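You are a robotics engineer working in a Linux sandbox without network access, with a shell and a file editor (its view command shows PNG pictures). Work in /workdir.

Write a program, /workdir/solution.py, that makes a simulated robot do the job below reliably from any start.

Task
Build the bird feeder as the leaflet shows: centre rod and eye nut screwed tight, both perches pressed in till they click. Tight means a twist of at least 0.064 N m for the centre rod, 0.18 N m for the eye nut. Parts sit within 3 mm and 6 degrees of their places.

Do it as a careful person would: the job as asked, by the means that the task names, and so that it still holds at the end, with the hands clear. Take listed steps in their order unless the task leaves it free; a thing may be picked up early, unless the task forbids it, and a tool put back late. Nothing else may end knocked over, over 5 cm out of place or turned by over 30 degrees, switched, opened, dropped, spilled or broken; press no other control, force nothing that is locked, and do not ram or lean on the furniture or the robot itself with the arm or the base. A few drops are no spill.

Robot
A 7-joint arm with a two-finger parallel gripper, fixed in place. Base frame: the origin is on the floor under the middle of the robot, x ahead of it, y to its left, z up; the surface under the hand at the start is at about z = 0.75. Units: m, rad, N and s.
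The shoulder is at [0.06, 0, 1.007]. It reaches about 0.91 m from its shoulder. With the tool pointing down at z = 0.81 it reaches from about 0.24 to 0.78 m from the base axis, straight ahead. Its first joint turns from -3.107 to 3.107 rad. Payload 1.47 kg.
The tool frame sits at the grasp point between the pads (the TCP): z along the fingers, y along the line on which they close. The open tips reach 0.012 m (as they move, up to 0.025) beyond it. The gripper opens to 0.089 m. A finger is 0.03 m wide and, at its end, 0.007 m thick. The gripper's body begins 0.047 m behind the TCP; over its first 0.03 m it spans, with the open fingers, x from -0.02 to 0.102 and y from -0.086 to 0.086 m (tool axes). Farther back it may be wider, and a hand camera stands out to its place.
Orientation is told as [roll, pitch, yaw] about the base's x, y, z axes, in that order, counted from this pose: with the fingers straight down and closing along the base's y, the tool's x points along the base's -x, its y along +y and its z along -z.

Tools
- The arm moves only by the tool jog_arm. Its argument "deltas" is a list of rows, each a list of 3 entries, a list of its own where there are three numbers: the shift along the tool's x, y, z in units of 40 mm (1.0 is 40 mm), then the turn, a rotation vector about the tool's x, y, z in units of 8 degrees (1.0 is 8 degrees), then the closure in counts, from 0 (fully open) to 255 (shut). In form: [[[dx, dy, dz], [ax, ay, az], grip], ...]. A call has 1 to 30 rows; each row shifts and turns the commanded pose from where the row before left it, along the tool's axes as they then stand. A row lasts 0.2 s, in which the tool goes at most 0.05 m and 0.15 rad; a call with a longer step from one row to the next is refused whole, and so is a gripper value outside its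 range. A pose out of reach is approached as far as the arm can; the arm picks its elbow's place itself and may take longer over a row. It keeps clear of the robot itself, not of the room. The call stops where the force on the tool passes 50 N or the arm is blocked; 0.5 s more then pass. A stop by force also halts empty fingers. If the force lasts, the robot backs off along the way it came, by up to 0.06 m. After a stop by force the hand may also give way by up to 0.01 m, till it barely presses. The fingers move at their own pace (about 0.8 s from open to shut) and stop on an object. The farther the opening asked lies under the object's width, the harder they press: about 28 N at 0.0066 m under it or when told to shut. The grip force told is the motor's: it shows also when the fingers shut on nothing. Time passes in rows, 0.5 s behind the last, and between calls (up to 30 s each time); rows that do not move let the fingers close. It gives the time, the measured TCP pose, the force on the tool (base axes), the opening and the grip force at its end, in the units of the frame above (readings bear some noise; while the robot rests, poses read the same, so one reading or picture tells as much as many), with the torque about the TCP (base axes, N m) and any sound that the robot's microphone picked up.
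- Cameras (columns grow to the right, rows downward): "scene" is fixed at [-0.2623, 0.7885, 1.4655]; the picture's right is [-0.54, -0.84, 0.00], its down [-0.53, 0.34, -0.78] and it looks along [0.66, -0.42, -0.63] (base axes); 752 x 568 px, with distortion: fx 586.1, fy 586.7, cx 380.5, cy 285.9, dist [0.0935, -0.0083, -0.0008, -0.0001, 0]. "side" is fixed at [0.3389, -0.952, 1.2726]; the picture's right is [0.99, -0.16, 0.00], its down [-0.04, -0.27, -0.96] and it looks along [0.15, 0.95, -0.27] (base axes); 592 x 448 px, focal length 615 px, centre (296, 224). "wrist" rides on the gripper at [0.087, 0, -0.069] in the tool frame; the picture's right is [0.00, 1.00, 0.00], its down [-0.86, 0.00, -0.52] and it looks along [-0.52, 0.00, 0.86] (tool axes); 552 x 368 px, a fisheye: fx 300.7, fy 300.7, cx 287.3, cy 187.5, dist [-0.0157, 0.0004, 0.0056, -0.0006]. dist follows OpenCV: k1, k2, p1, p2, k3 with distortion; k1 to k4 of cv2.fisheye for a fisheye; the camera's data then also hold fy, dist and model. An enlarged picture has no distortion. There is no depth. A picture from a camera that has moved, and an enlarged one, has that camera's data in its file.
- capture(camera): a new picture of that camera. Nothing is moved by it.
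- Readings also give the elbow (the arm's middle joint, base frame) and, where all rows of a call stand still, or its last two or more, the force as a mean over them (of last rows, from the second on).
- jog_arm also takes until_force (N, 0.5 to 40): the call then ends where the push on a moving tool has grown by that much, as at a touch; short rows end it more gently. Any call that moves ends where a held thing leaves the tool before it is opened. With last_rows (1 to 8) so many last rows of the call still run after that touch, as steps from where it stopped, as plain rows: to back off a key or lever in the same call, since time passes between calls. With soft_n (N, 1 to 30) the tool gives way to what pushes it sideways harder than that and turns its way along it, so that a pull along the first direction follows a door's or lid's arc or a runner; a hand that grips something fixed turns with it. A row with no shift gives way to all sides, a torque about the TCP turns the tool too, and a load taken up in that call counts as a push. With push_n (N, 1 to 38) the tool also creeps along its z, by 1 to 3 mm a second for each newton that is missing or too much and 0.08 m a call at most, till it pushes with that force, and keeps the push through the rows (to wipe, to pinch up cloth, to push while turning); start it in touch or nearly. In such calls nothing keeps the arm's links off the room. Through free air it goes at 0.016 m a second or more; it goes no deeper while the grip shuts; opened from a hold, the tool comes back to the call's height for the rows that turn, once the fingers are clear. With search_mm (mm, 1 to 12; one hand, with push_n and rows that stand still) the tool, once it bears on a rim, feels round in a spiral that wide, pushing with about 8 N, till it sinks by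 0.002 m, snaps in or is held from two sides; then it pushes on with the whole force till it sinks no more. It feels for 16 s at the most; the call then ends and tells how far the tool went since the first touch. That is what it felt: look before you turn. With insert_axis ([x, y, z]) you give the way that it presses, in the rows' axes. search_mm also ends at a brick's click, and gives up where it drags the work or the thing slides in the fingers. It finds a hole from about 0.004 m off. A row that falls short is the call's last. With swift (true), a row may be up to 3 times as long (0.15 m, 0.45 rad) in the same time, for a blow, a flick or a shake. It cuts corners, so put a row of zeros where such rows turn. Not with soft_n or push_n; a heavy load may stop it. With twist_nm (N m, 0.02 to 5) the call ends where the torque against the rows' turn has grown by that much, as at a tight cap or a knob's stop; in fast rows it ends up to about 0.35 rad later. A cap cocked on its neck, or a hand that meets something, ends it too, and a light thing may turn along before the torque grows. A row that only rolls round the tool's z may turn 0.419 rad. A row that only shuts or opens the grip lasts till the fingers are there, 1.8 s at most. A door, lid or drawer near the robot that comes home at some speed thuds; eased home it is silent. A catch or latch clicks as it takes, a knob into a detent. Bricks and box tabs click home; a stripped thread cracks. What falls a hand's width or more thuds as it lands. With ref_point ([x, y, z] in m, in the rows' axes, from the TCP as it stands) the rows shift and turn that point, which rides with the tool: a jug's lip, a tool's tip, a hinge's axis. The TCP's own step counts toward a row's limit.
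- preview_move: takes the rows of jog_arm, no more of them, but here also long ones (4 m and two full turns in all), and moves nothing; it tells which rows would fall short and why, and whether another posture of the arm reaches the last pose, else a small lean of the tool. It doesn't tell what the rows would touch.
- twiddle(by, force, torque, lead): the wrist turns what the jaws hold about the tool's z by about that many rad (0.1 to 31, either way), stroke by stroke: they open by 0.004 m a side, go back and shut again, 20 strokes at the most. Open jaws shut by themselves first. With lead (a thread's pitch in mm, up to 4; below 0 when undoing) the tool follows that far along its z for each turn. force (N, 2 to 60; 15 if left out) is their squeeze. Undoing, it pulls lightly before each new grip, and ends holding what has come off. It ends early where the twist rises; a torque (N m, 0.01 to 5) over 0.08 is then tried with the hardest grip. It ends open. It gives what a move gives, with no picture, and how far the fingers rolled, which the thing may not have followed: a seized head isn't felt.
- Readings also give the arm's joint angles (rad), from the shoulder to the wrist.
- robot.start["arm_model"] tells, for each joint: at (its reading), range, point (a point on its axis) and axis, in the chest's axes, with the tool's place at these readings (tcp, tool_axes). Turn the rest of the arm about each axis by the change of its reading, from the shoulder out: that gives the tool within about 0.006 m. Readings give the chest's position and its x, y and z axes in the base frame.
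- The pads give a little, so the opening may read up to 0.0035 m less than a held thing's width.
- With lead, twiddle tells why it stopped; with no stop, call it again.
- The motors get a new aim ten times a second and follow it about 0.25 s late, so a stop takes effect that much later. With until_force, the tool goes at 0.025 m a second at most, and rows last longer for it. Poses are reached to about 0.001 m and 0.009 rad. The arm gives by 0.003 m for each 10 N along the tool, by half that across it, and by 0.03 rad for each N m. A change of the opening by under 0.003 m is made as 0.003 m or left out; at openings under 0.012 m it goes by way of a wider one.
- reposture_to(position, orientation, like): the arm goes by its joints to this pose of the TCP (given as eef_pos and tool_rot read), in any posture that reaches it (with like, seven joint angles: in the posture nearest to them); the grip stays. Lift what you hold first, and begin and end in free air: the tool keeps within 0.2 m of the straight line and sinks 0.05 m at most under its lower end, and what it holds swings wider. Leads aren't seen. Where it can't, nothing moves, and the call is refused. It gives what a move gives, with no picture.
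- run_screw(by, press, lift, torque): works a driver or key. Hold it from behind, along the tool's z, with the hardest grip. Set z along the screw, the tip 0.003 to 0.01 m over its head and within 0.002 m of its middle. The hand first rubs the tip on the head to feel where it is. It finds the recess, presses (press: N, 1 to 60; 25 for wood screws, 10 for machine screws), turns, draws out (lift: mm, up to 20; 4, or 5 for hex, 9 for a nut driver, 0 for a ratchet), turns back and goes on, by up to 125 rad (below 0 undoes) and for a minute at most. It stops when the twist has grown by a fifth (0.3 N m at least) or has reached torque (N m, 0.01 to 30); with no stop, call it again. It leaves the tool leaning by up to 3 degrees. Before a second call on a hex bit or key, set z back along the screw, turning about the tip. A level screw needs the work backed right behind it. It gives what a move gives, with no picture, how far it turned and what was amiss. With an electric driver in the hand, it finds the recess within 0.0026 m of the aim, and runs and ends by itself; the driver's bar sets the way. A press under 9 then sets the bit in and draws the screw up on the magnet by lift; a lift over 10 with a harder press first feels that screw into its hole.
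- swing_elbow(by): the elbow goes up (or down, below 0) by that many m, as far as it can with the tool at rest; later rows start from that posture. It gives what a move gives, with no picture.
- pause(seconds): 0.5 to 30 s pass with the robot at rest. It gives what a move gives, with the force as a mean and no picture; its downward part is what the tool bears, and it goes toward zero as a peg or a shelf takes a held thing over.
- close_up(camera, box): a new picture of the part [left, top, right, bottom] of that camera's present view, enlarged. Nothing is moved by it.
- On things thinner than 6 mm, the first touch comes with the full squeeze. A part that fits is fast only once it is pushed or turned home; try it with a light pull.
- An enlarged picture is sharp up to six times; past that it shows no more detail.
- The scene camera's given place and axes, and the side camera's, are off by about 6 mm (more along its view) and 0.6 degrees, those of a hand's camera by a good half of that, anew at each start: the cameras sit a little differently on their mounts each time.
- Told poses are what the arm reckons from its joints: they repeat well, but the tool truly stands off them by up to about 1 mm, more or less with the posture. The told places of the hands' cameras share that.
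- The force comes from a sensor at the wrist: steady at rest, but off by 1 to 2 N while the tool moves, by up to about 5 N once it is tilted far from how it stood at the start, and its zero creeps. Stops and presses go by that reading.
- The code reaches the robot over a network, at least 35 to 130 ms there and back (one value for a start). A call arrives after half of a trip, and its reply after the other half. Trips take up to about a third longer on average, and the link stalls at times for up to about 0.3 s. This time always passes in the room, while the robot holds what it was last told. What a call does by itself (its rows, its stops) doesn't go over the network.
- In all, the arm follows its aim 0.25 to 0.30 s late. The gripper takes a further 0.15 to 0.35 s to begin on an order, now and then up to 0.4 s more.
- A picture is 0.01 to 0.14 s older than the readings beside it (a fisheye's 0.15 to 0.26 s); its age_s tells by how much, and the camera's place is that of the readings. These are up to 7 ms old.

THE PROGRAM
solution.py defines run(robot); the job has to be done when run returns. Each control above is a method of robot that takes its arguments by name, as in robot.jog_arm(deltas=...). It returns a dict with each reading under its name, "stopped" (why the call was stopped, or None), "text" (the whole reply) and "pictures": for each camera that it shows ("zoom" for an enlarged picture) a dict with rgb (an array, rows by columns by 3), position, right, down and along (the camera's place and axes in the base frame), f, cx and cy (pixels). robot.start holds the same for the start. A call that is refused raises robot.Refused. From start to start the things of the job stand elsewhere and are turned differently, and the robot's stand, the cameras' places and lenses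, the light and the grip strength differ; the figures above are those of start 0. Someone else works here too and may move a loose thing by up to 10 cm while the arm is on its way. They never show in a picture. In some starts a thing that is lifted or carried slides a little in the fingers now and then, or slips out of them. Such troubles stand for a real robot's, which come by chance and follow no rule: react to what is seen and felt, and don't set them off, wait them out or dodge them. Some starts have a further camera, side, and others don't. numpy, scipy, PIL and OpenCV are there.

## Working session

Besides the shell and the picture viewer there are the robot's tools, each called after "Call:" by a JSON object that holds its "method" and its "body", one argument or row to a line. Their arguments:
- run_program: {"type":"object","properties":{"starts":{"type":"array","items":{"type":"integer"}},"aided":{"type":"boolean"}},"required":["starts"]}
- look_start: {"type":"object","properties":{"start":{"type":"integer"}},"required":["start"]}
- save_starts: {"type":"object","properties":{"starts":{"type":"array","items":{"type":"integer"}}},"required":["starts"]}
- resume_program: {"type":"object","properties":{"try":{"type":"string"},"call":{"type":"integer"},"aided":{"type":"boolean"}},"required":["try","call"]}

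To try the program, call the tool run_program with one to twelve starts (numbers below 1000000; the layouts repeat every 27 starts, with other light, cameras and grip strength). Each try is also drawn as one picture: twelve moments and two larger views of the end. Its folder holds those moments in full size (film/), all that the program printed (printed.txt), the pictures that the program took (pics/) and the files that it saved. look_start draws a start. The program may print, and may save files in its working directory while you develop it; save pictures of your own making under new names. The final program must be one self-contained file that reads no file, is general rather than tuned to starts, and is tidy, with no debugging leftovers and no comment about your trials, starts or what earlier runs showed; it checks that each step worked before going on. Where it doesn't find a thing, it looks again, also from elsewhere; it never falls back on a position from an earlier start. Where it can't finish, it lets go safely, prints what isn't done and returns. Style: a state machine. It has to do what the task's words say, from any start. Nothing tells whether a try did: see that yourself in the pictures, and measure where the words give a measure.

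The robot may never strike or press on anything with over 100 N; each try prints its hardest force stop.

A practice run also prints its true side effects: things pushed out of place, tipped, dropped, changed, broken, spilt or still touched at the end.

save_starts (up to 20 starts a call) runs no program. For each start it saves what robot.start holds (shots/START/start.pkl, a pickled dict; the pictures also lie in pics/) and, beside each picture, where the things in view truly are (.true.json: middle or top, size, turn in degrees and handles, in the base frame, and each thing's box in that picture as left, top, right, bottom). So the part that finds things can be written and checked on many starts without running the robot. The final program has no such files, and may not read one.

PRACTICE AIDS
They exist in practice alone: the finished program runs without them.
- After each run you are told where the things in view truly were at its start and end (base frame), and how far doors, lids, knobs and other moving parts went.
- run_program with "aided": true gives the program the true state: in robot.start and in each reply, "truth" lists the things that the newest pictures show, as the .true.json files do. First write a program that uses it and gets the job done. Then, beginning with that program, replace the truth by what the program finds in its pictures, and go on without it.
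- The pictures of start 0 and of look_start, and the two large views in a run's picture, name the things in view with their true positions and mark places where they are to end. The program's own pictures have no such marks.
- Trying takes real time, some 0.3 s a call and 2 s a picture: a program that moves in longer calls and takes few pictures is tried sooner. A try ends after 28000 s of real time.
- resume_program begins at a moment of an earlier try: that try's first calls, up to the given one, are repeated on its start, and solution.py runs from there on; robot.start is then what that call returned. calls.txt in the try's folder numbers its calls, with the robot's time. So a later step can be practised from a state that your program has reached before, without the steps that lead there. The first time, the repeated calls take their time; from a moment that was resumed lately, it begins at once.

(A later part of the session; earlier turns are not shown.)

```bash
cd /workdir/dev; ls -la . src; wc -l src/*; cat src/i_build.py
```

```text
.:
total 92
drwxr-xr-x 4 agent agent 4096 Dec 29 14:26 .
drwxr-xr-x 8 agent agent 4096 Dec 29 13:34 ..
-rw-r--r-- 1 agent agent 2791 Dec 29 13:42 core.py
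-rw-r--r-- 1 agent agent 4139 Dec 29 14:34 harness.py
-rwxr-xr-x 1 agent agent  878 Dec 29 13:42 mk.py
-rw-r--r-- 1 agent agent  834 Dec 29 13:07 mont.py
drwxr-xr-x 2 agent agent 4096 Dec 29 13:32 old
-rw-r--r-- 1 agent agent 2000 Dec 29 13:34 probe_survey.py
-rw-r--r-- 1 agent agent  508 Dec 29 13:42 sh.py
drwxr-xr-x 2 agent agent 4096 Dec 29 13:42 src
-rw-r--r-- 1 agent agent  445 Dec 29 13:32 t1.py
-rw-r--r-- 1 agent agent 1468 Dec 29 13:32 t2.py
-rw-r--r-- 1 agent agent  282 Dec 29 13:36 t3.py
-rw-r--r-- 1 agent agent  673 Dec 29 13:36 t4.py
-rw-r--r-- 1 agent agent  632 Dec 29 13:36 t5.py
-rw-r--r-- 1 agent agent 1616 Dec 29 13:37 t6.py
-rw-r--r-- 1 agent agent 1299 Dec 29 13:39 t7.py
-rw-r--r-- 1 agent agent 1576 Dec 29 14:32 t8.py
-rw-r--r-- 1 agent agent  628 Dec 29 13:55 t9.py
-rw-r--r-- 1 agent agent  343 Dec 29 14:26 x0.py
-rw-r--r-- 1 agent agent 2217 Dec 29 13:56 x1.py
-rw-r--r-- 1 agent agent  269 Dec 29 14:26 x2.py

src:
total 104
drwxr-xr-x 2 agent agent  4096 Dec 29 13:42 .
drwxr-xr-x 4 agent agent  4096 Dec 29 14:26 ..
-rw-r--r-- 1 agent agent  8572 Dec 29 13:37 a_geometry.py
-rw-r--r-- 1 agent agent 11419 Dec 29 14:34 b_shapes.py
-rw-r--r-- 1 agent agent 11687 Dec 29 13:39 c_vision.py
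-rw-r--r-- 1 agent agent  7934 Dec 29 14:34 d_arm.py
-rw-r--r-- 1 agent agent  9450 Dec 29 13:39 e_find.py
-rw-r--r-- 1 agent agent  4864 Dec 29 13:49 f_world.py
-rw-r--r-- 1 agent agent  5034 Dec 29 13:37 g_eyes.py
-rw-r--r-- 1 agent agent  5901 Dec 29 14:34 h_plan.py
-rw-r--r-- 1 agent agent 15612 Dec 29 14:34 i_build.py
  240 src/a_geometry.py
  238 src/b_shapes.py
  224 src/c_vision.py
  181 src/d_arm.py
  159 src/e_find.py
  113 src/f_world.py
   87 src/g_eyes.py
  119 src/h_plan.py
  309 src/i_build.py
 1670 total
# ----------------------------------------------------------------------------------------------
# The job, as a state machine: each state does one step, checks it and names the next state
# ----------------------------------------------------------------------------------------------
def ball(centre, radius):
    return np.concatenate([ring(centre, radius, axis, 8) for axis in (X, Y, Z)])


class Builder:
    def __init__(self, robot):
        self.arm, self.bench = Arm(robot), Bench()
        self.pilot, self.planner = Pilot(self.arm, self.bench), Planner(self.arm, self.bench)
        self.eyes = Eyes(robot, self.arm, self.bench, self.pilot)
        self.views = [View(picture) for picture in robot.start["pictures"].values()]
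        self.part = self.plan = None

    # ---- getting to know the bench ----

    def find_board(self):
        board = find_floor(self.views, self.bench.level)
        self.bench.board = board if board[:3, 1] @ board[:3, 3] > 0 else board @ HALF_TURN
        return self.calibrate

    def calibrate(self):
        board, views = self.bench.board, []
        way_round = 1 if self.arm.joints[6] < 0 else -1
        for azimuth, slant in ((40, 31), (110, 10), (180, 25), (250, 42), (320, 15)):
            if self.eyes.go_to_see(apply(board, FLOOR_TOP * Z), 330, heading(board[:3, 3]) - way_round * rad(azimuth), rad(slant)):
                views.append(self.eyes.close(apply(board, FLOOR.corners), 14))
        self.bench.board, miss = self.eyes.calibrate(views, board)
        trace("miss", miss, deg6(difference(UPRIGHT, self.eyes.correction)))
        return self.survey

    def survey(self):
        bench, views = self.bench, []
        for x in (-330, -110, 110, 330):
            if self.eyes.go_to_see(apply(bench.board, (x, 0, 0)), 380, heading(-bench.board[:3, 1]), 0):
                views.append(self.eyes.close(apply(bench.board, rectangle(x, 10, 0, 480, 480)), 0))
        bench.leaflet = find_leaflet(views + self.eyes.from_the_room()[:1], bench.board, bench.things())
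        for part in sorted(bench.parts, key=lambda part: -np.ptp(part.shape.bounds, axis=0).prod()):
            if part.pose is None:
                hunt = Hunt(part.kind, views, bench)
                pose = hunt.best()
                if pose is not None:
                    bench.note(part, pose)
                    trace(part.name, part.pose[:3, 3], np.degrees(angle_between(part.pose[:3, 2], Z)), hunt.dbg)
                else:
                    trace(part.name, "not found")
                    for point, _ in hunt.leads():
                        part.pose = inverse(bench.board) @ shift(point)
                        seen = Hunt(part.kind, self.look_round(part), bench, part).best(point)
                        part.pose = None
                        trace("lead", point, seen is not None)
                        if seen is not None:
                            bench.note(part, seen)
                            break
        return self.choose

    # ---- one part ----

    def choose(self):
        self.part = next((part for part in self.bench.parts if not part.fitted), None)
        return self.locate if self.part else None

    def look_round(self, part, sides=((0, 10), (80, 38))):
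        """Close pictures of a part from above and from one side."""
        pose = self.bench.pose(part)
        centre, radius = apply(pose, part.shape.centre), np.linalg.norm(np.ptp(part.shape.bounds, axis=0)) / 2
        views = []
        for azimuth, slant in sides:
            if self.eyes.go_to_see(centre, 190 + 1.3 * radius, heading(centre) + rad(140 + azimuth), rad(slant)):
                views.append(self.eyes.close(ball(centre, radius + 8), 4))
        return views

    def locate(self):
        part, bench = self.part, self.bench
        self.views = self.look_round(part)
        pose = bench.pose(part)
        if part.kind in (WEDGE, CUP, ROOF, NUT):
            hunt = Hunt(part.kind, self.views, bench, part)
            seen = hunt.best(pose[:3, 3], [pose])
            if seen is None:
                raise Setback("it is not where it was")
            trace(hunt.dbg)
        else:
            seen, share, _ = fit(part.shape, pose, self.views, (2.5, 2.5, 0.3, 0.05, 0.05, 1), bench.things(part, BOARD))
            trace(share)
        show(self.views, part.shape, seen, bench.things(part))
        trace("moved", deg6(difference(pose, seen)))
        bench.note(part, seen)
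        return self.take

    def take(self):
        part, bench, arm = self.part, self.bench, self.arm
        self.plan = plan = self.planner.plan(part)
        trace("plan", plan.cost, plan.final, apply(plan.grip.pose, (0, 0, tip_depth(plan.grip.width))), plan.grip.pose[:3, 2], plan.grip.pose[2, 0])
        tool = plan.take.pose @ plan.grip.pose
        arm.closure_for(plan.take.opening)
        self.pilot.travel(raised(tool, 48))
        arm.trim()
        view = self.eyes.close(apply(plan.take.pose, part.shape.corners), 14)
        level = inverse(plan.take.pose) @ shift(apply(plan.take.pose, part.shape.centre))
        seen = fit(part.shape, plan.take.pose, [view], (2, 2, 0.3, 0.2, 0.2, 2), bench.things(part), level)
        show([view], part.shape, seen.pose, bench.things(part))
        trace("hover", seen.share, deg6(difference(plan.take.pose @ level, seen.pose @ level)))
        if seen.share < 0.3:
            raise Setback("it is not where it was")
        pose = fit(part.shape, plan.take.pose, [view, *self.views], (1, 1, 0.3, 0.1, 0.1, 1), bench.things(part), level,
                   search=False).pose
        tool = pose @ plan.grip.pose
        stopped = arm.follow([raised(tool, 40), tool], step=5, until_force=5)
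        if stopped and apart(arm.pose, tool)[0] > 2.5:
            raise Setback(f"the fingers met something: {stopped}")
        arm.set_gap(0)
        trace("gap", arm.gap, arm.force, deg6(difference(tool, arm.pose)), stopped)
        if not plan.grip.width - 3.5 < arm.gap < plan.grip.width + 1.5:
            raise Setback("the fingers did not get it")
        self.pilot.load = part
        self.pilot.held = inverse(plan.grip.pose @ motion(difference(tool, arm.pose) * (1, 0, 1, 0, 1, 0)))
        self.look_in_hand("gripped")
        arm.move(raised(arm.aim, 25), step=6)
        self.look_in_hand("lifted")
        return self.carry

    def look_in_hand(self, tag):
        part, arm, pilot = self.part, self.arm, self.pilot
        arm.calm()
        pose = arm.pose @ pilot.held
        view = self.eyes.close(apply(pose, part.shape.corners), 10)
        seen = fit(part.shape, pose, [view], (3, 0.3, 3, 0.3, 3, 0.3), self.bench.things(part, BOARD), inverse(pilot.held))
        show([view], part.shape, seen.pose, self.bench.things(part, BOARD))
        trace(tag, seen.share, deg6(difference(UPRIGHT, inverse(arm.pose) @ seen.pose @ inverse(pilot.held))), arm.gap, true_in_hand(self))
        return view

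    def carry(self):
        self.target = inverse(self.bench.board) @ self.plan.put.pose
        self.attempt = 0
        if not self.plan.final:
            self.pilot.travel(self.tool_at(20))
            return self.set_down
        self.pilot.travel(self.tool_at(self.part.entry - self.part.release + 15))
        return self.line_up

    def tool_for(self, pose):
        """The tool's pose with the held part at this pose on the board."""
        return self.bench.board @ pose @ inverse(self.pilot.held)

    def tool_at(self, height):
        """The tool's pose with the held part so high over its target."""
        return self.tool_for(raised(self.target, height))

    def set_down(self):
        self.look_in_hand("carried")
        self.arm.follow([self.tool_at(-3)], step=3, until_force=3)
        self.state("set")
        return self.release

    def line_up(self):
        part, bench, arm, pilot = self.part, self.bench, self.arm, self.pilot
        arm.trim()
        views = [self.look_in_hand("carried"), self.eyes.close(apply(bench.board, FLOOR.corners), 5)]
        others = [*bench.things(part, FLOOR, BOARD), (part.shape, arm.pose @ pilot.held)]
        floor = fit(FLOOR, bench.board, views, (1.5, 1.5, 0.3, 0.05, 0.05, 0.5), others)
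        trace("floor", floor.share, floor.length, deg6(difference(bench.board, floor.pose)))
        show(views[1:], FLOOR, floor.pose, others)
        bench.board = floor.pose
        return {GABLE: self.tilt_in, TROUGH: self.tilt_in, CUP: self.tilt_in, PANE: self.slide_in}.get(part.kind, self.lower)

    def height(self):
        """How high the held part is over its target."""
        centre = self.part.shape.centre
        return (apply(self.arm.pose @ self.pilot.held, centre) - apply(self.bench.board @ self.target, centre))[2]

    def state(self, tag):
        trace(tag, self.height(), deg6(difference(self.bench.board @ shift(self.target[:3, 3]), self.arm.pose @ self.pilot.held @ inverse(self.target) @ shift(self.target[:3, 3]))),
              self.arm.force, self.arm.gap, (self.arm.reply["stopped"] or "")[:50], self.arm.sounds)

    def guide(self, poses, force):
        """Takes the held part through poses on the board. Says whether it met less than this force."""
        return not self.arm.follow([self.tool_for(pose) for pose in poses], step=4, swing=0.04, until_force=force)

    def tilt_in(self):
        """Sets one corner into its slot, slides it against the walls, and rights the part on the way down."""
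        part, target = self.part, self.target
        half, tilt = {GABLE: ((6, 30), (8, 3.5)), TROUGH: ((62, 3), (2, 12)), CUP: ((17, 0), (8, 0))}[part.kind]
        hand = self.tool_for(target)
        sides = np.where(np.abs(target[:2, 3]) > 1, np.sign(target[:2, 3]),
                         np.copysign(1, apply(inverse(self.bench.board), hand[:3, 3])[:2])) * np.sign(half)
        corner = target[:3, 3] + np.append(sides * half, part.entry - part.release)
        lean = np.cross(Z, np.append(sides * rad(tilt), 0))

        def pose(inside, depth, share):
            return (shift(corner - np.append(sides * inside, depth)) @ turn(share * lean) @ shift(-corner)
                    @ raised(target, part.entry - part.release))

        self.arm.move(self.tool_for(pose(1.8, -4, 1)), step=8, swing=0.06)
        self.state("tilted")
        for args in ((1.8, 1.8, 1), (-0.6, 2.6, 1), (-0.6, 3.6, 0)):
            self.guide([pose(*args)], 12); self.arm.calm()
            self.state(str(args))
        self.guide([raised(target, 2), raised(target, -0.5)], 12); self.arm.calm()
        self.state("down")
        if self.height() > 1.5:
            raise Setback("it does not go in")
        return self.release

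    def slide_in(self):
        """Hooks one end of a pane into its groove, then the other, each from the low side of the gable's slope."""
        target = self.target
        side = np.sign(target[1, 3])
        end = np.copysign(1, apply(inverse(self.bench.board), self.tool_for(target)[:3, 3])[0])

        def pose(along, first, second):
            first, second = (np.array([x * 53.5, side * out, GROOVE_LIP - target[2, 3] + up])
                             for x, (out, up) in ((end, first), (-end, second)))
            tilt = turn(np.cross(end * X, unit(first - second)))
            foot = target[:3, 3]
            return shift(foot + first + end * along * X) @ tilt @ shift(-foot - end * 53.5 * X) @ target

        self.arm.move(self.tool_for(pose(-1.5, (3, 5), (3, 13))), step=8, swing=0.06)
        for args in ((-1.5, (3, 0.6), (3, 8.6)), (-1.5, (-1, 0.6), (-1, 8.6)), (-1.5, (-0.8, -3), (-0.8, 5)),
                     (1.4, (0, -3), (3, 5)), (1.4, (0, -3.5), (3, 0.6)), (1.4, (0, -3.5), (-1, 0.6)),
                     (1.2, (0, -5), (-0.8, -4)), (0, (0, -9), (0, -9))):
            ok = self.guide([pose(*args)], 4); self.arm.calm()
            self.state(str(args))
            if not ok:
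                raise Setback("it does not go in")
        self.guide([raised(target, -1)], 5); self.arm.calm()
        self.state("down")
        if self.height() > 2.5:
            raise Setback("it does not go in")
        return self.release

    def lower(self):
        """Lowers a part straight, and feels for the way where it meets a rim."""
        part, arm = self.part, self.arm
        arm.move(self.tool_at(part.entry - part.release + 4), step=8)
        self.state("over")
        for twist in (0, 0.5, -1, 1.5, -2):
            self.guide([inverse(self.bench.board) @ raised(arm.aim, -self.height() - 1.5) @ self.pilot.held], 5)
            self.state("down")
            if self.height() < 2.5 or part.kind is PERCH:
                return {ROD: self.screw, NUT: self.screw, PERCH: self.press}.get(part.kind, self.release)
            centre = shift(apply(arm.aim @ self.pilot.held, (0, 0, 0)))
            arm.follow([centre @ turn(Z * rad(twist)) @ inverse(centre) @ arm.aim])
            arm.feel_for_hole(3)
            self.state("felt")
        raise Setback("it does not go in")

    def screw(self):
        """Turns the part by half turns, with a new grip after each, till it resists."""
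        part, arm = self.part, self.arm
        opening = self.plan.grip.width + 8 if part.kind is ROD else 44
        axis = shift(apply(arm.aim @ self.pilot.held, (0, 0, 0))) @ frame((0, 0, 0), arm.aim[:3, 1], -Z)
        axis[2, 3] = arm.aim[2, 3]
        first = np.clip(1.4 - arm.joints[6], 0, np.pi)
        for stroke in range(40):
            angle = np.pi if stroke else first
            turns = [arm.aim @ shift(0, 0, share * angle / (2 * np.pi)) @ turn(Z * share * angle) for share in (0.5, 1)]
            stopped = arm.follow(turns, swing=0.2, twist_nm=0.05)
            self.state(f"stroke {stroke} {arm.joints[6]} {arm.reply['moment']}")
            if stopped:
                return self.tighten
            arm.set_gap(opening)
            arm.move(*[arm.aim @ turn(-Z * np.pi * share) for share in (0.5, 1)], swing=0.4)
            arm.set_gap(0)
        raise Setback("it does not come tight")

    def tighten(self):
        arm = self.arm
        wanted = 0.1 if self.part.kind is ROD else 0.25
        for _ in range(20):
            arm.follow([arm.aim @ turn(Z * 0.06)])
            twists = []
            for _ in range(3):
                arm.rest(1)
                twists.append(-arm.twist)
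            trace("twist", np.array(twists), arm.sounds)
            if np.mean(twists) > wanted:
                break
        return self.release

    def press(self):
        arm = self.arm
        for force in (10, 15, 20, 25, 30):
            arm.follow([raised(arm.aim, -10)], step=2, until_force=force); arm.calm()
            self.state(f"press {force}")
            trace(arm.reply["text"][-300:])
            if self.height() < -1.5: break
        return self.release

    def release(self):
        part, arm = self.part, self.arm
        self.bench.note(part, arm.pose @ self.pilot.held)
        arm.set_gap(self.plan.put.opening)
        self.pilot.load = None
        arm.move(raised(arm.aim, 30), step=6)
        if not self.plan.final:
            return self.locate
        part.pose = part.place
        part.fitted = True
        return self.check

    def check(self):
        part = self.part
        views = self.look_round(part, ((20, 40),))
        seen = fit(part.shape, self.bench.pose(part), views, (0.5, 0.5, 5, 2, 2, 0.5 if part.kind is not NUT else 90), self.bench.things(part, FLOOR))
        show(views, part.shape, seen.pose, self.bench.things(part, FLOOR))
        trace("check", seen.share, deg6(difference(self.bench.pose(part), seen.pose)), true_in_hand(self, True))
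        return self.choose
```

```bash
cd /workdir/dev; cat src/a_geometry.py src/b_shapes.py
```

```text
"""Builds the bird feeder of the leaflet with one arm, a hand camera and a wrist force sensor.

Lengths are in mm and poses are 4 x 4 matrices; only the class Arm speaks the robot's units.
"""
import collections
import functools
import itertools

import cv2
import numpy as np
from scipy.ndimage import gaussian_filter1d
from scipy.optimize import least_squares
from scipy.spatial import ConvexHull
from scipy.spatial.transform import Rotation

# ----------------------------------------------------------------------------------------------
# Geometry
# ----------------------------------------------------------------------------------------------
X, Y, Z = np.eye(3)
rad = np.radians


def unit(vector):
    return np.asarray(vector, float) / (np.linalg.norm(vector) + 1e-12)


def shift(x, y=None, z=None):
    pose = np.eye(4)
    pose[:3, 3] = x if y is None else (x, y, z)
    return pose


def turn(rotation_vector):
    pose = np.eye(4)
    pose[:3, :3] = cv2.Rodrigues(np.asarray(rotation_vector, float))[0]
    return pose


def frame(origin, y_axis, z_axis):
    """The pose with this origin and z axis whose y axis is nearest to y_axis."""
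    pose = shift(origin)
    z_axis = unit(z_axis)
    x_axis = unit(np.cross(y_axis, z_axis))
    pose[:3, :3] = np.column_stack([x_axis, np.cross(z_axis, x_axis), z_axis])
    return pose


def motion(six):
    """A small motion from three shifts and a rotation vector."""
    return shift(six[:3]) @ turn(six[3:])


def inverse(pose):
    result = np.eye(4)
    result[:3, :3] = pose[:3, :3].T
    result[:3, 3] = -pose[:3, :3].T @ pose[:3, 3]
    return result


def apply(pose, points):
    return np.asarray(points, float) @ pose[:3, :3].T + pose[:3, 3]


def rotation_vector(pose):
    return Rotation.from_matrix(pose[:3, :3]).as_rotvec()


def difference(a, b):
    """The motion, as six numbers in a's axes, that takes pose a to pose b."""
    step = inverse(a) @ b
    return np.concatenate([step[:3, 3], rotation_vector(step)])


def apart(a, b):
    """The distance and the angle between two poses."""
    six = difference(a, b)
    return np.linalg.norm(six[:3]), np.linalg.norm(six[3:])


def between(a, b, share):
    return a @ motion(difference(a, b) * share)


def steps(waypoints, length, angle):
    """The poses along straight lines through the waypoints, no farther apart than this length and angle."""
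    path = [waypoints[0]]
    for start, goal in itertools.pairwise(waypoints):
        count = max(1, int(np.ceil(max(np.divide(apart(start, goal), (length, angle))) - 1e-6)))
        path += [between(start, goal, (k + 1) / count) for k in range(count)]
    return path


def raised(pose, height):
    return shift(0, 0, height) @ pose


def heading(vector):
    return np.arctan2(vector[1], vector[0])


def angle_between(a, b):
    return np.arccos(np.clip(unit(a) @ unit(b), -1, 1))


def ring(centre, radius, axis=Z, count=24):
    angles = np.arange(count) * 2 * np.pi / count
    axes = frame(centre, Y if abs(axis[1]) < 0.9 else X, axis)
    return apply(axes, np.column_stack([np.cos(angles), np.sin(angles), 0 * angles]) * radius)


def rectangle(x, y, z, length, width):
    signs = np.array([(-1, -1, 0), (1, -1, 0), (1, 1, 0), (-1, 1, 0)])
    return signs * (length / 2, width / 2, 0) + (x, y, z)


def within(points, low, high, margin):
    margin = max(margin, 0)
    return points[((points > low - margin) & (points < high + margin)).all(1)]


class Solid:
    """A convex body."""

    def __init__(self, corners):
        hull = ConvexHull(corners)
        self.corners = hull.points[hull.vertices]
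        planes = np.unique(hull.equations.round(5), axis=0)
        self.normals, self.offsets = planes[:, :3], planes[:, 3]
        self.low, self.high = self.corners.min(0), self.corners.max(0)
        self.centre = (self.low + self.high) / 2
        self.radius = np.linalg.norm(self.corners - self.centre, axis=1).max()
        self.edges = [hull.points[np.delete(face, k)]
                      for index, face in enumerate(hull.simplices) for k, other in enumerate(hull.neighbors[index])
                      if index < other and hull.equations[index, :3] @ hull.equations[other, :3] < 0.9999]

    def distance(self, points):
        """A lower bound of the distance of points, negative inside."""
        return (points @ self.normals.T + self.offsets).max(1)

    def hides(self, eye, points, skin):
        """Whether the body, grown by skin, cuts the lines from the eye to the points."""
        start = self.normals @ eye + self.offsets - skin
        slope = (points - eye) @ self.normals.T
        cut = -start / np.where(np.abs(slope) < 1e-9, 1e-9, slope)
        enter = np.where(slope <= -1e-9, cut, 0).max(1)
        leave = np.minimum(np.where(slope > -1e-9, cut, 1).min(1), 1)
        return enter < leave


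class Shape:
    """A rigid thing: convex solids, and the straight and round outlines that a camera sees."""

    def __init__(self):
        self.solids, self.lines, self.tubes = [], [], []

    def loop(self, points):
        self.lines += list(zip(points, np.roll(points, -1, axis=0)))
        return self

    def hull(self, *corners):
        self.solids.append(Solid(np.concatenate(corners)))
        return self

    def prism(self, outline, sweep, drawn=True):
        outline = np.asarray(outline, float)
        if drawn:
            self.loop(outline).loop(outline + sweep)
            self.lines += list(zip(outline, outline + sweep))
        return self.hull(outline, outline + sweep)

    def box(self, x, y, z, length, width, height, drawn=True):
        return self.prism(rectangle(x, y, z, length, width), height * Z, drawn)

    def cylinder(self, a, b, radius, ends=True):
        a, b = np.asarray(a, float), np.asarray(b, float)
        self.tubes.append((a, b, radius))
        if ends:
            self.loop(ring(a, radius, unit(b - a), 32)).loop(ring(b, radius, unit(b - a), 32))
        return self.prism(ring(a, radius, unit(b - a), 16 if radius > 5 else 8), b - a, drawn=False)

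    def corners(self):
        return np.concatenate([solid.corners for solid in self.solids])

    def bounds(self):
        return self.corners.min(0), self.corners.max(0)

    @property
    def centre(self):
        return np.mean(self.bounds, axis=0)

    def cloud(self):
        """Points along the edges of the solids."""
        return np.concatenate([np.linspace(a, b, int(np.linalg.norm(b - a) / 2.5) + 2)
                               for solid in self.solids for a, b in solid.edges])

    def distance(self, points, limit):
        """The least distance of the points, counted up to the limit."""
        points = within(points, *self.bounds, limit)
        for solid in self.solids if len(points) else ():
            near = within(points, solid.low, solid.high, limit)
            if len(near):
                limit = min(limit, solid.distance(near).min())
        return limit

    def room(self, other, pose, limit):
        """The distance to another shape that stands at this pose, counted up to the limit."""
        corners = apply(pose, other.corners)
        if (corners.min(0) > self.bounds[1] + limit).any() or (corners.max(0) < self.bounds[0] - limit).any():
            return limit
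        limit = self.distance(apply(pose, other.cloud), limit)
        return other.distance(apply(inverse(pose), self.cloud), limit) if limit > 0 else limit

    def hides(self, eye, points, skin):
        hidden = np.zeros(len(points), bool)
        rays = points - eye
        rays /= np.linalg.norm(rays, axis=1, keepdims=True)
        for solid in self.solids:
            way = solid.centre - eye
            near = way @ way - (rays @ way) ** 2 < (solid.radius + 2 * abs(skin)) ** 2
            if near.any():
                hidden[near] |= solid.hides(eye, points[near], skin)
        return hidden

    def outline(self, eye):
        """The lines of the shape with the flanks of its tubes, as seen from the eye."""
        lines = list(self.lines)
        for a, b, radius in self.tubes:
            axis = unit(b - a)
            out = eye - a - axis * ((eye - a) @ axis)
            lean = min(radius / (np.linalg.norm(out) + 1e-9), 1.0)
            if lean < 0.8:
                for side in (-1, 1):
                    flank = lean * unit(out) + side * np.sqrt(1 - lean ** 2) * np.cross(axis, unit(out))
                    lines.append((a + radius * flank, b + radius * flank))
        return np.array(lines, float)


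# ----------------------------------------------------------------------------------------------
# The kit and the gripper. The board's frame lies on its top, under the middle of the feeder floor;
# x points to the rack of the trough boards. A part's frame lies in the middle of its foot.
# ----------------------------------------------------------------------------------------------
FLOOR_TOP = 18.0
TABLE_TOP = -12.0
GROOVE_LIP = 97.8
WIDE_OPEN = 88.8
SIDES = (-1, 1)
DOWN = turn(np.pi * Y)
HALF_TURN = turn(np.pi * Z)


def floor_shape():
    shape = Shape().box(0, 0, 0, 240, 190, FLOOR_TOP, drawn=False)
    shape.loop(rectangle(0, 0, FLOOR_TOP, 240.6, 190.6)).loop(rectangle(0, 0, FLOOR_TOP, 88.4, 36.4))
    for side in SIDES:
        shape.loop(rectangle(side * 56, 0, FLOOR_TOP, 12.4, 60.4))
        shape.loop(rectangle(0, side * 59, FLOOR_TOP, 124.4, 6.4))
        shape.loop(ring((side * 94, 0, FLOOR_TOP), 17.2, count=36))
    return shape


def fittings_shape():
    """The racks, rests, pegs and fences on the board, and the clips on the floor."""
    shape = Shape().box(-295, -10, 0, 106, 75, 15.3).box(-295, 103, 0, 122, 58, 13.5).box(300, -115, 0, 138, 58, 11)
    shape.box(-175, 40, 0, 5, 5, 8, drawn=False)
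    for side in SIDES:
        shape.box(side * 127, 0, 0, 11.6, 113.6, 8.3).box(0, side * 102, 0, 144, 11.6, 8.3)
        for other in SIDES:
            shape.box(side * 50, other * 84.2, FLOOR_TOP, 5.5, 15.9, 14)
            shape.box(310 + side * 50, -27 + other * 18, 0, 6, 17, 14, drawn=False)
    return shape


def leaflet_shape():
    """The leaflet on its easel, with the middle of its foot as origin."""
    top = 300 * np.array([0, np.sin(rad(30)), np.cos(rad(30))])
    face = np.array([(-211, 0, 0), (211, 0, 0), top + 211 * X, top - 211 * X])
    return Shape().loop(face).hull(face, face[2:] * (1, 1.3, 0))


def rod_shape():
    shape = Shape().cylinder((0, 0, 0), (0, 0, 105), 5.9).cylinder((0, 0, 105), (0, 0, 146), 3, ends=False)
    return shape.loop(ring((0, 0, 147), 2.25, count=12))


def across_y(x, profile):
    """The outline, at this x, of which the profile gives the half with y above zero."""
    return [(x, y, z) for y, z in profile] + [(x, -y, z) for y, z in profile[::-1]]


def wedge_shape():
    return Shape().prism(across_y(-44, [(18, 0), (18, 21.5), (8, 36)]), 88 * X).loop(ring((0, 0, 36), 6.5))


def gable_shape():
    shape = Shape().prism(across_y(-6, [(45, 12), (45, 86.5), (8, 108)]), 12 * X).box(0, 0, 0, 12, 60, 12)
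    for side in SIDES:
        shape.loop(np.array([(6, side * y, z) for y, z in [(32.15, 25.4), (35.85, 25.4), (35.85, 91.8), (32.15, 94)]]))
    return shape


def cup_shape():
    return Shape().cylinder((0, 0, 0), (0, 0, 32), 17).loop(ring((0, 0, 32), 15, count=32))


def roof_shape():
    shape = Shape().box(0, 0, 33, 164, 16, 24, drawn=False).loop(rectangle(0, 0, 57, 164, 16))
    for side in SIDES:
        plate = [(8, 39.2), (64, 6.7), (63.6, 0), (8, 32.8)]
        shape.prism([(-82, side * y, z) for y, z in plate], 164 * X)
        shape.lines += [((end * 82, side * 8, 39.2), (end * 82, side * 8, 57)) for end in SIDES]
    return shape.loop(ring((0, 0, 57), 3.4, count=12))


def nut_shape():
    shape = Shape().cylinder((0, 0, 0), (0, 0, 16), 9)
    bends = ring((0, 0, 30.3), 13.6, Y, 12)
    for a, b in zip(bends, np.roll(bends, 1, axis=0)):
        shape.cylinder(a, b, 2.8, ends=False)
    return shape.loop(ring((0, 0, 0), 3, count=12))


def tip_depth(gap):
    """How far the finger tips reach beyond the tool's origin."""
    return np.sqrt(55 ** 2 - (gap / 2 - 9) ** 2) - 30.1


@functools.cache
def hand_shape(gap):
    """The gripper with its camera and the wrist, in the tool's frame."""
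    shape = Shape()
    swing = turn(-X * (np.arcsin((gap / 2 - 9) / 55) + np.arcsin(9 / 55)))
    finger, knuckle = shift(0, gap / 2, tip_depth(gap)), shift(0, 35, -91) @ swing
    links = [(finger, 16, [(0, 0), (6.3, 0), (6.3, -39), (0, -39)]),
             (finger, 8, [(6, -6), (13.2, -8.3), (13.2, -40), (6, -40)]),
             (finger, 14, [(5, -40), (14, -41), (16.5, -44), (16.5, -52), (5, -52)]),
             (finger, 10, [(11, -41), (13, -41), (25, -55), (32, -57), (32, -67), (20, -67)]),
             (knuckle, 6, [(-14, 58), (16, 55), (17, 49), (7, 0), (-7, 0)]),
             (shift(0, 20, -76) @ swing, 14, [(-14, 54), (-4, 54), (6, 0), (-6, 0)])]
    for pose, half_width, profile in links:
        outline = apply(pose, [(-half_width, y, z) for y, z in profile])
        for side in SIDES:
            shape.prism(outline * (1, side, 1), 2 * half_width * X, drawn=False)
    shape.hull(rectangle(4.5, 0, -47, 49, 104), rectangle(0, 0, -155, 74, 104))
    shape.box(-43.5, 0, -120, 23, 60, 40, drawn=False)
    shape.hull(rectangle(92, 0, -66, 34, 26), rectangle(92, 0, -100, 34, 26), rectangle(37, 0, -122, 6, 26))
    shape.hull(ring((0, 0, -155), 54, count=8), ring((0, 0, -215), 54, count=8))
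    return shape.hull(ring((0, 0, -215), 54, count=8), ring((0, 0, -250), 90, count=8), ring((0, 0, -330), 90, count=8))


FLOOR, FITTINGS, LEAFLET = floor_shape(), fittings_shape(), leaflet_shape()
BOARD = Shape().box(0, -5, TABLE_TOP, 820, 330, -TABLE_TOP)


Grip = collections.namedtuple("Grip", "pose width cost")


def grips(across, width, point, lean=0, depth=0.0, aside=0.0, cost=0.0):
    """The two tool poses, in a part's frame, whose pads close along `across` on a point.

    The point lies `depth` behind the tips and `aside` off the pads' middle. Without lean (degrees), the
    fingers point down the part's z, or along its x if they close along z.
    """
    upright = frame(point, across, -Z if abs(across[2]) < 0.5 else X)
    pose = upright @ turn(Y * rad(lean)) @ shift(aside, 0, depth - tip_depth(width))
    return [Grip(pose, width, cost), Grip(pose @ HALF_TURN, width, cost)]


def corner_grips(across, width, corner, lean, cost=0.0):
    """Grips by the place of the pads' lowest corner, or without lean by the middle of their tips."""
    return grips(across, width, corner, lean, aside=16 * np.sign(lean), cost=cost)


def joined(lists):
    return [item for items in lists for item in items]


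class Kind:
    """A sort of part: its shape and colour, the turns that leave it alike, how it rests, and its grips."""

    def __init__(self, shape, colour, twins, rests, grips, flips=()):
        self.shape, self.colour, self.twins, self.grips, self.flips = shape, colour, twins, grips, flips
        self.rests = [raised(rest, -apply(rest, shape.corners)[:, 2].min()) for rest in rests]

    def headings(self, rest, count):
        """A resting pose turned about the vertical, in all the ways that differ."""
        poses = []
        for pose in turns_about(Z, count):
            if not any(self.error(pose @ rest, other)[1] < 0.01 for other in poses):
                poses.append(pose @ rest)
        return poses

    def error(self, pose, place):
        """How far the part's middle is from that of a place, and how much it is turned from it."""
        likeness = max(np.trace(place[:3, :3].T @ pose[:3, :3] @ twin[:3, :3]) for twin in self.twins)
        distance = np.linalg.norm(apply(pose, self.shape.centre) - apply(place, self.shape.centre))
        return distance, np.arccos(np.clip((likeness - 1) / 2, -1, 1))


def turns_about(axis, count):
    return [turn(axis * 2 * np.pi * k / count) for k in range(count)]


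UPRIGHT, ON_SIDE = np.eye(4), turn(X * rad(90))

ROD = Kind(rod_shape(), "grey", turns_about(Z, 24), [UPRIGHT], grips(Y, 12, (0, 0, 80)))

WEDGE = Kind(wedge_shape(), "wood", turns_about(Z, 2), [UPRIGHT], joined(
    [corner_grips(Y, 36, (x, 0, 6.5), lean, cost=x / 60) for x in (22, 30, 37) for lean in (15, 25, 35, 45)]
    + [grips(Y, 36, (x, 0, 6), cost=x / 40) for x in (0, 25)]))

GABLE = Kind(gable_shape(), "wood", [UPRIGHT], [UPRIGHT], joined(
    grips(X, 12, (0, y, z), lean, cost=abs(y) / 60 + (z - 80) / 30)
    for y in (-18, 0, 18) for z in (80, 86, 92) for lean in (-20, 0, 20)))

PANE = Kind(Shape().box(0, 0, 0, 107, 3, 60), "blue", turns_about(Z, 2), [UPRIGHT], joined(
    corner_grips(Y, 3, (x, 0, z), lean, cost=abs(x) / 60 + (z - 40) / 20)
    for x in (0, 14, 22, 28) for z in (40, 45, 50) for lean in (0, 12, 24, 36)))

TROUGH = Kind(Shape().box(0, 0, 0, 124, 6, 28), "green", turns_about(Z, 2), [UPRIGHT], joined(
    grips(Y, 6, (x, 0, 10 + 16 * np.sin(rad(lean))), lean, cost=(x - 66) / 4)
    for x in (66, 68, 70) for lean in (15, 20, 25, 30)))

CUP = Kind(cup_shape(), "gold", turns_about(Z, 24), [UPRIGHT, ON_SIDE], joined(
    [grips(Y, 34, (0, 0, 14))]
    + [corner_grips(Y, 34, (x, 0, 11.5), lean, cost=0.3)
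       for x, lean in ((15, 15), (13, 28), (11, 36), (8, 45), (5, 54), (3, 62))]
    + [grips(Y, 34, (0, 0, 16), 90, depth=9), grips(Z, 32, (0, 0, 16), depth=9, cost=0.5)]),
    flips=[shift(0, 0, 32) @ DOWN])

PERCH = Kind(Shape().cylinder(-85 * X, 85 * X, 4.5), "wood",
             [half @ roll for half in turns_about(Z, 2) for roll in turns_about(X, 36)], [UPRIGHT],
             grips(Y, 9, (0, 0, 0), depth=4.5))

ROOF = Kind(roof_shape(), "green", turns_about(Z, 2), [UPRIGHT], joined(
    corner_grips(Y, 16, (x, 0, 41.5), lean, cost=abs(x) / 40)
    for x in (0, 20, 40, 60) for lean in (0, 12, 24, 36)))

NUT_RESTS = [UPRIGHT, turn(X * rad(102.5)), ON_SIDE] + [ON_SIDE @ turn(Z * rad(side * 27)) for side in SIDES]
NUT = Kind(nut_shape(), "gold", turns_about(Z, 2), NUT_RESTS, joined(
    [grips(Y, 5.6, (0, 0, 19))]
    + [grips(X, 32.8, (0, 0, 30.3), lean, depth=edge, aside=edge - 16, cost=5 - edge)
       for lean in (35, 42, 50, 58, 65) for edge in (3.2, 4, 5)]
    + [grips((np.cos(roll), np.sin(roll), 0), 18, (0, 0, -3), 90, depth=3.5) for roll in rad([-15, 0, 15])]))


class Part:
    """One part: where it is to end, and where it is thought to be, both in the board's frame.

    On its way down it can first touch at `entry` above its place, and it is let go at `release` above it.
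    """

    def __init__(self, name, kind, place, entry, release=0.0, rack=None):
        self.name, self.kind, self.shape = name, kind, kind.shape
        self.place, self.entry, self.release, self.pose = place, entry, release, rack
        self.fitted = False


def kit():
    """The parts in the leaflet's order."""
    return [Part("centre rod", ROD, shift(0, 0, 6.5), 15, 6, rack=shift(-175, -105, 0)),
            Part("seed wedge", WEDGE, shift(0, 0, 6), 147, 7),
            Part("first gable wall", GABLE, shift(56, 0, 6) @ HALF_TURN, 12, rack=shift(-255, -10, 4) @ HALF_TURN),
            Part("second gable wall", GABLE, shift(-56, 0, 6), 12, rack=shift(-335, -10, 4)),
            Part("first pane", PANE, shift(0, 34, 32), 69, rack=shift(-295, 83, 4)),
            Part("second pane", PANE, shift(0, -34, 32), 69, rack=shift(-295, 123, 4)),
            Part("first trough board", TROUGH, shift(0, 59, 8), 10, 3, rack=shift(300, -95, 4)),
            Part("second trough board", TROUGH, shift(0, -59, 8), 10, 3, rack=shift(300, -135, 4)),
            Part("first seed cup", CUP, shift(94, 0, 8), 10),
            Part("second seed cup", CUP, shift(-94, 0, 8), 10),
            Part("first perch", PERCH, shift(0, 84.2, 28), 9, rack=shift(310, -9, 12.5)),
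            Part("second perch", PERCH, shift(0, -84.2, 28), 9, rack=shift(310, -45, 12.5)),
            Part("roof", ROOF, shift(0, 0, 82), 38),
            Part("eye nut", NUT, shift(0, 0, 139), 14.5, 11)]
```

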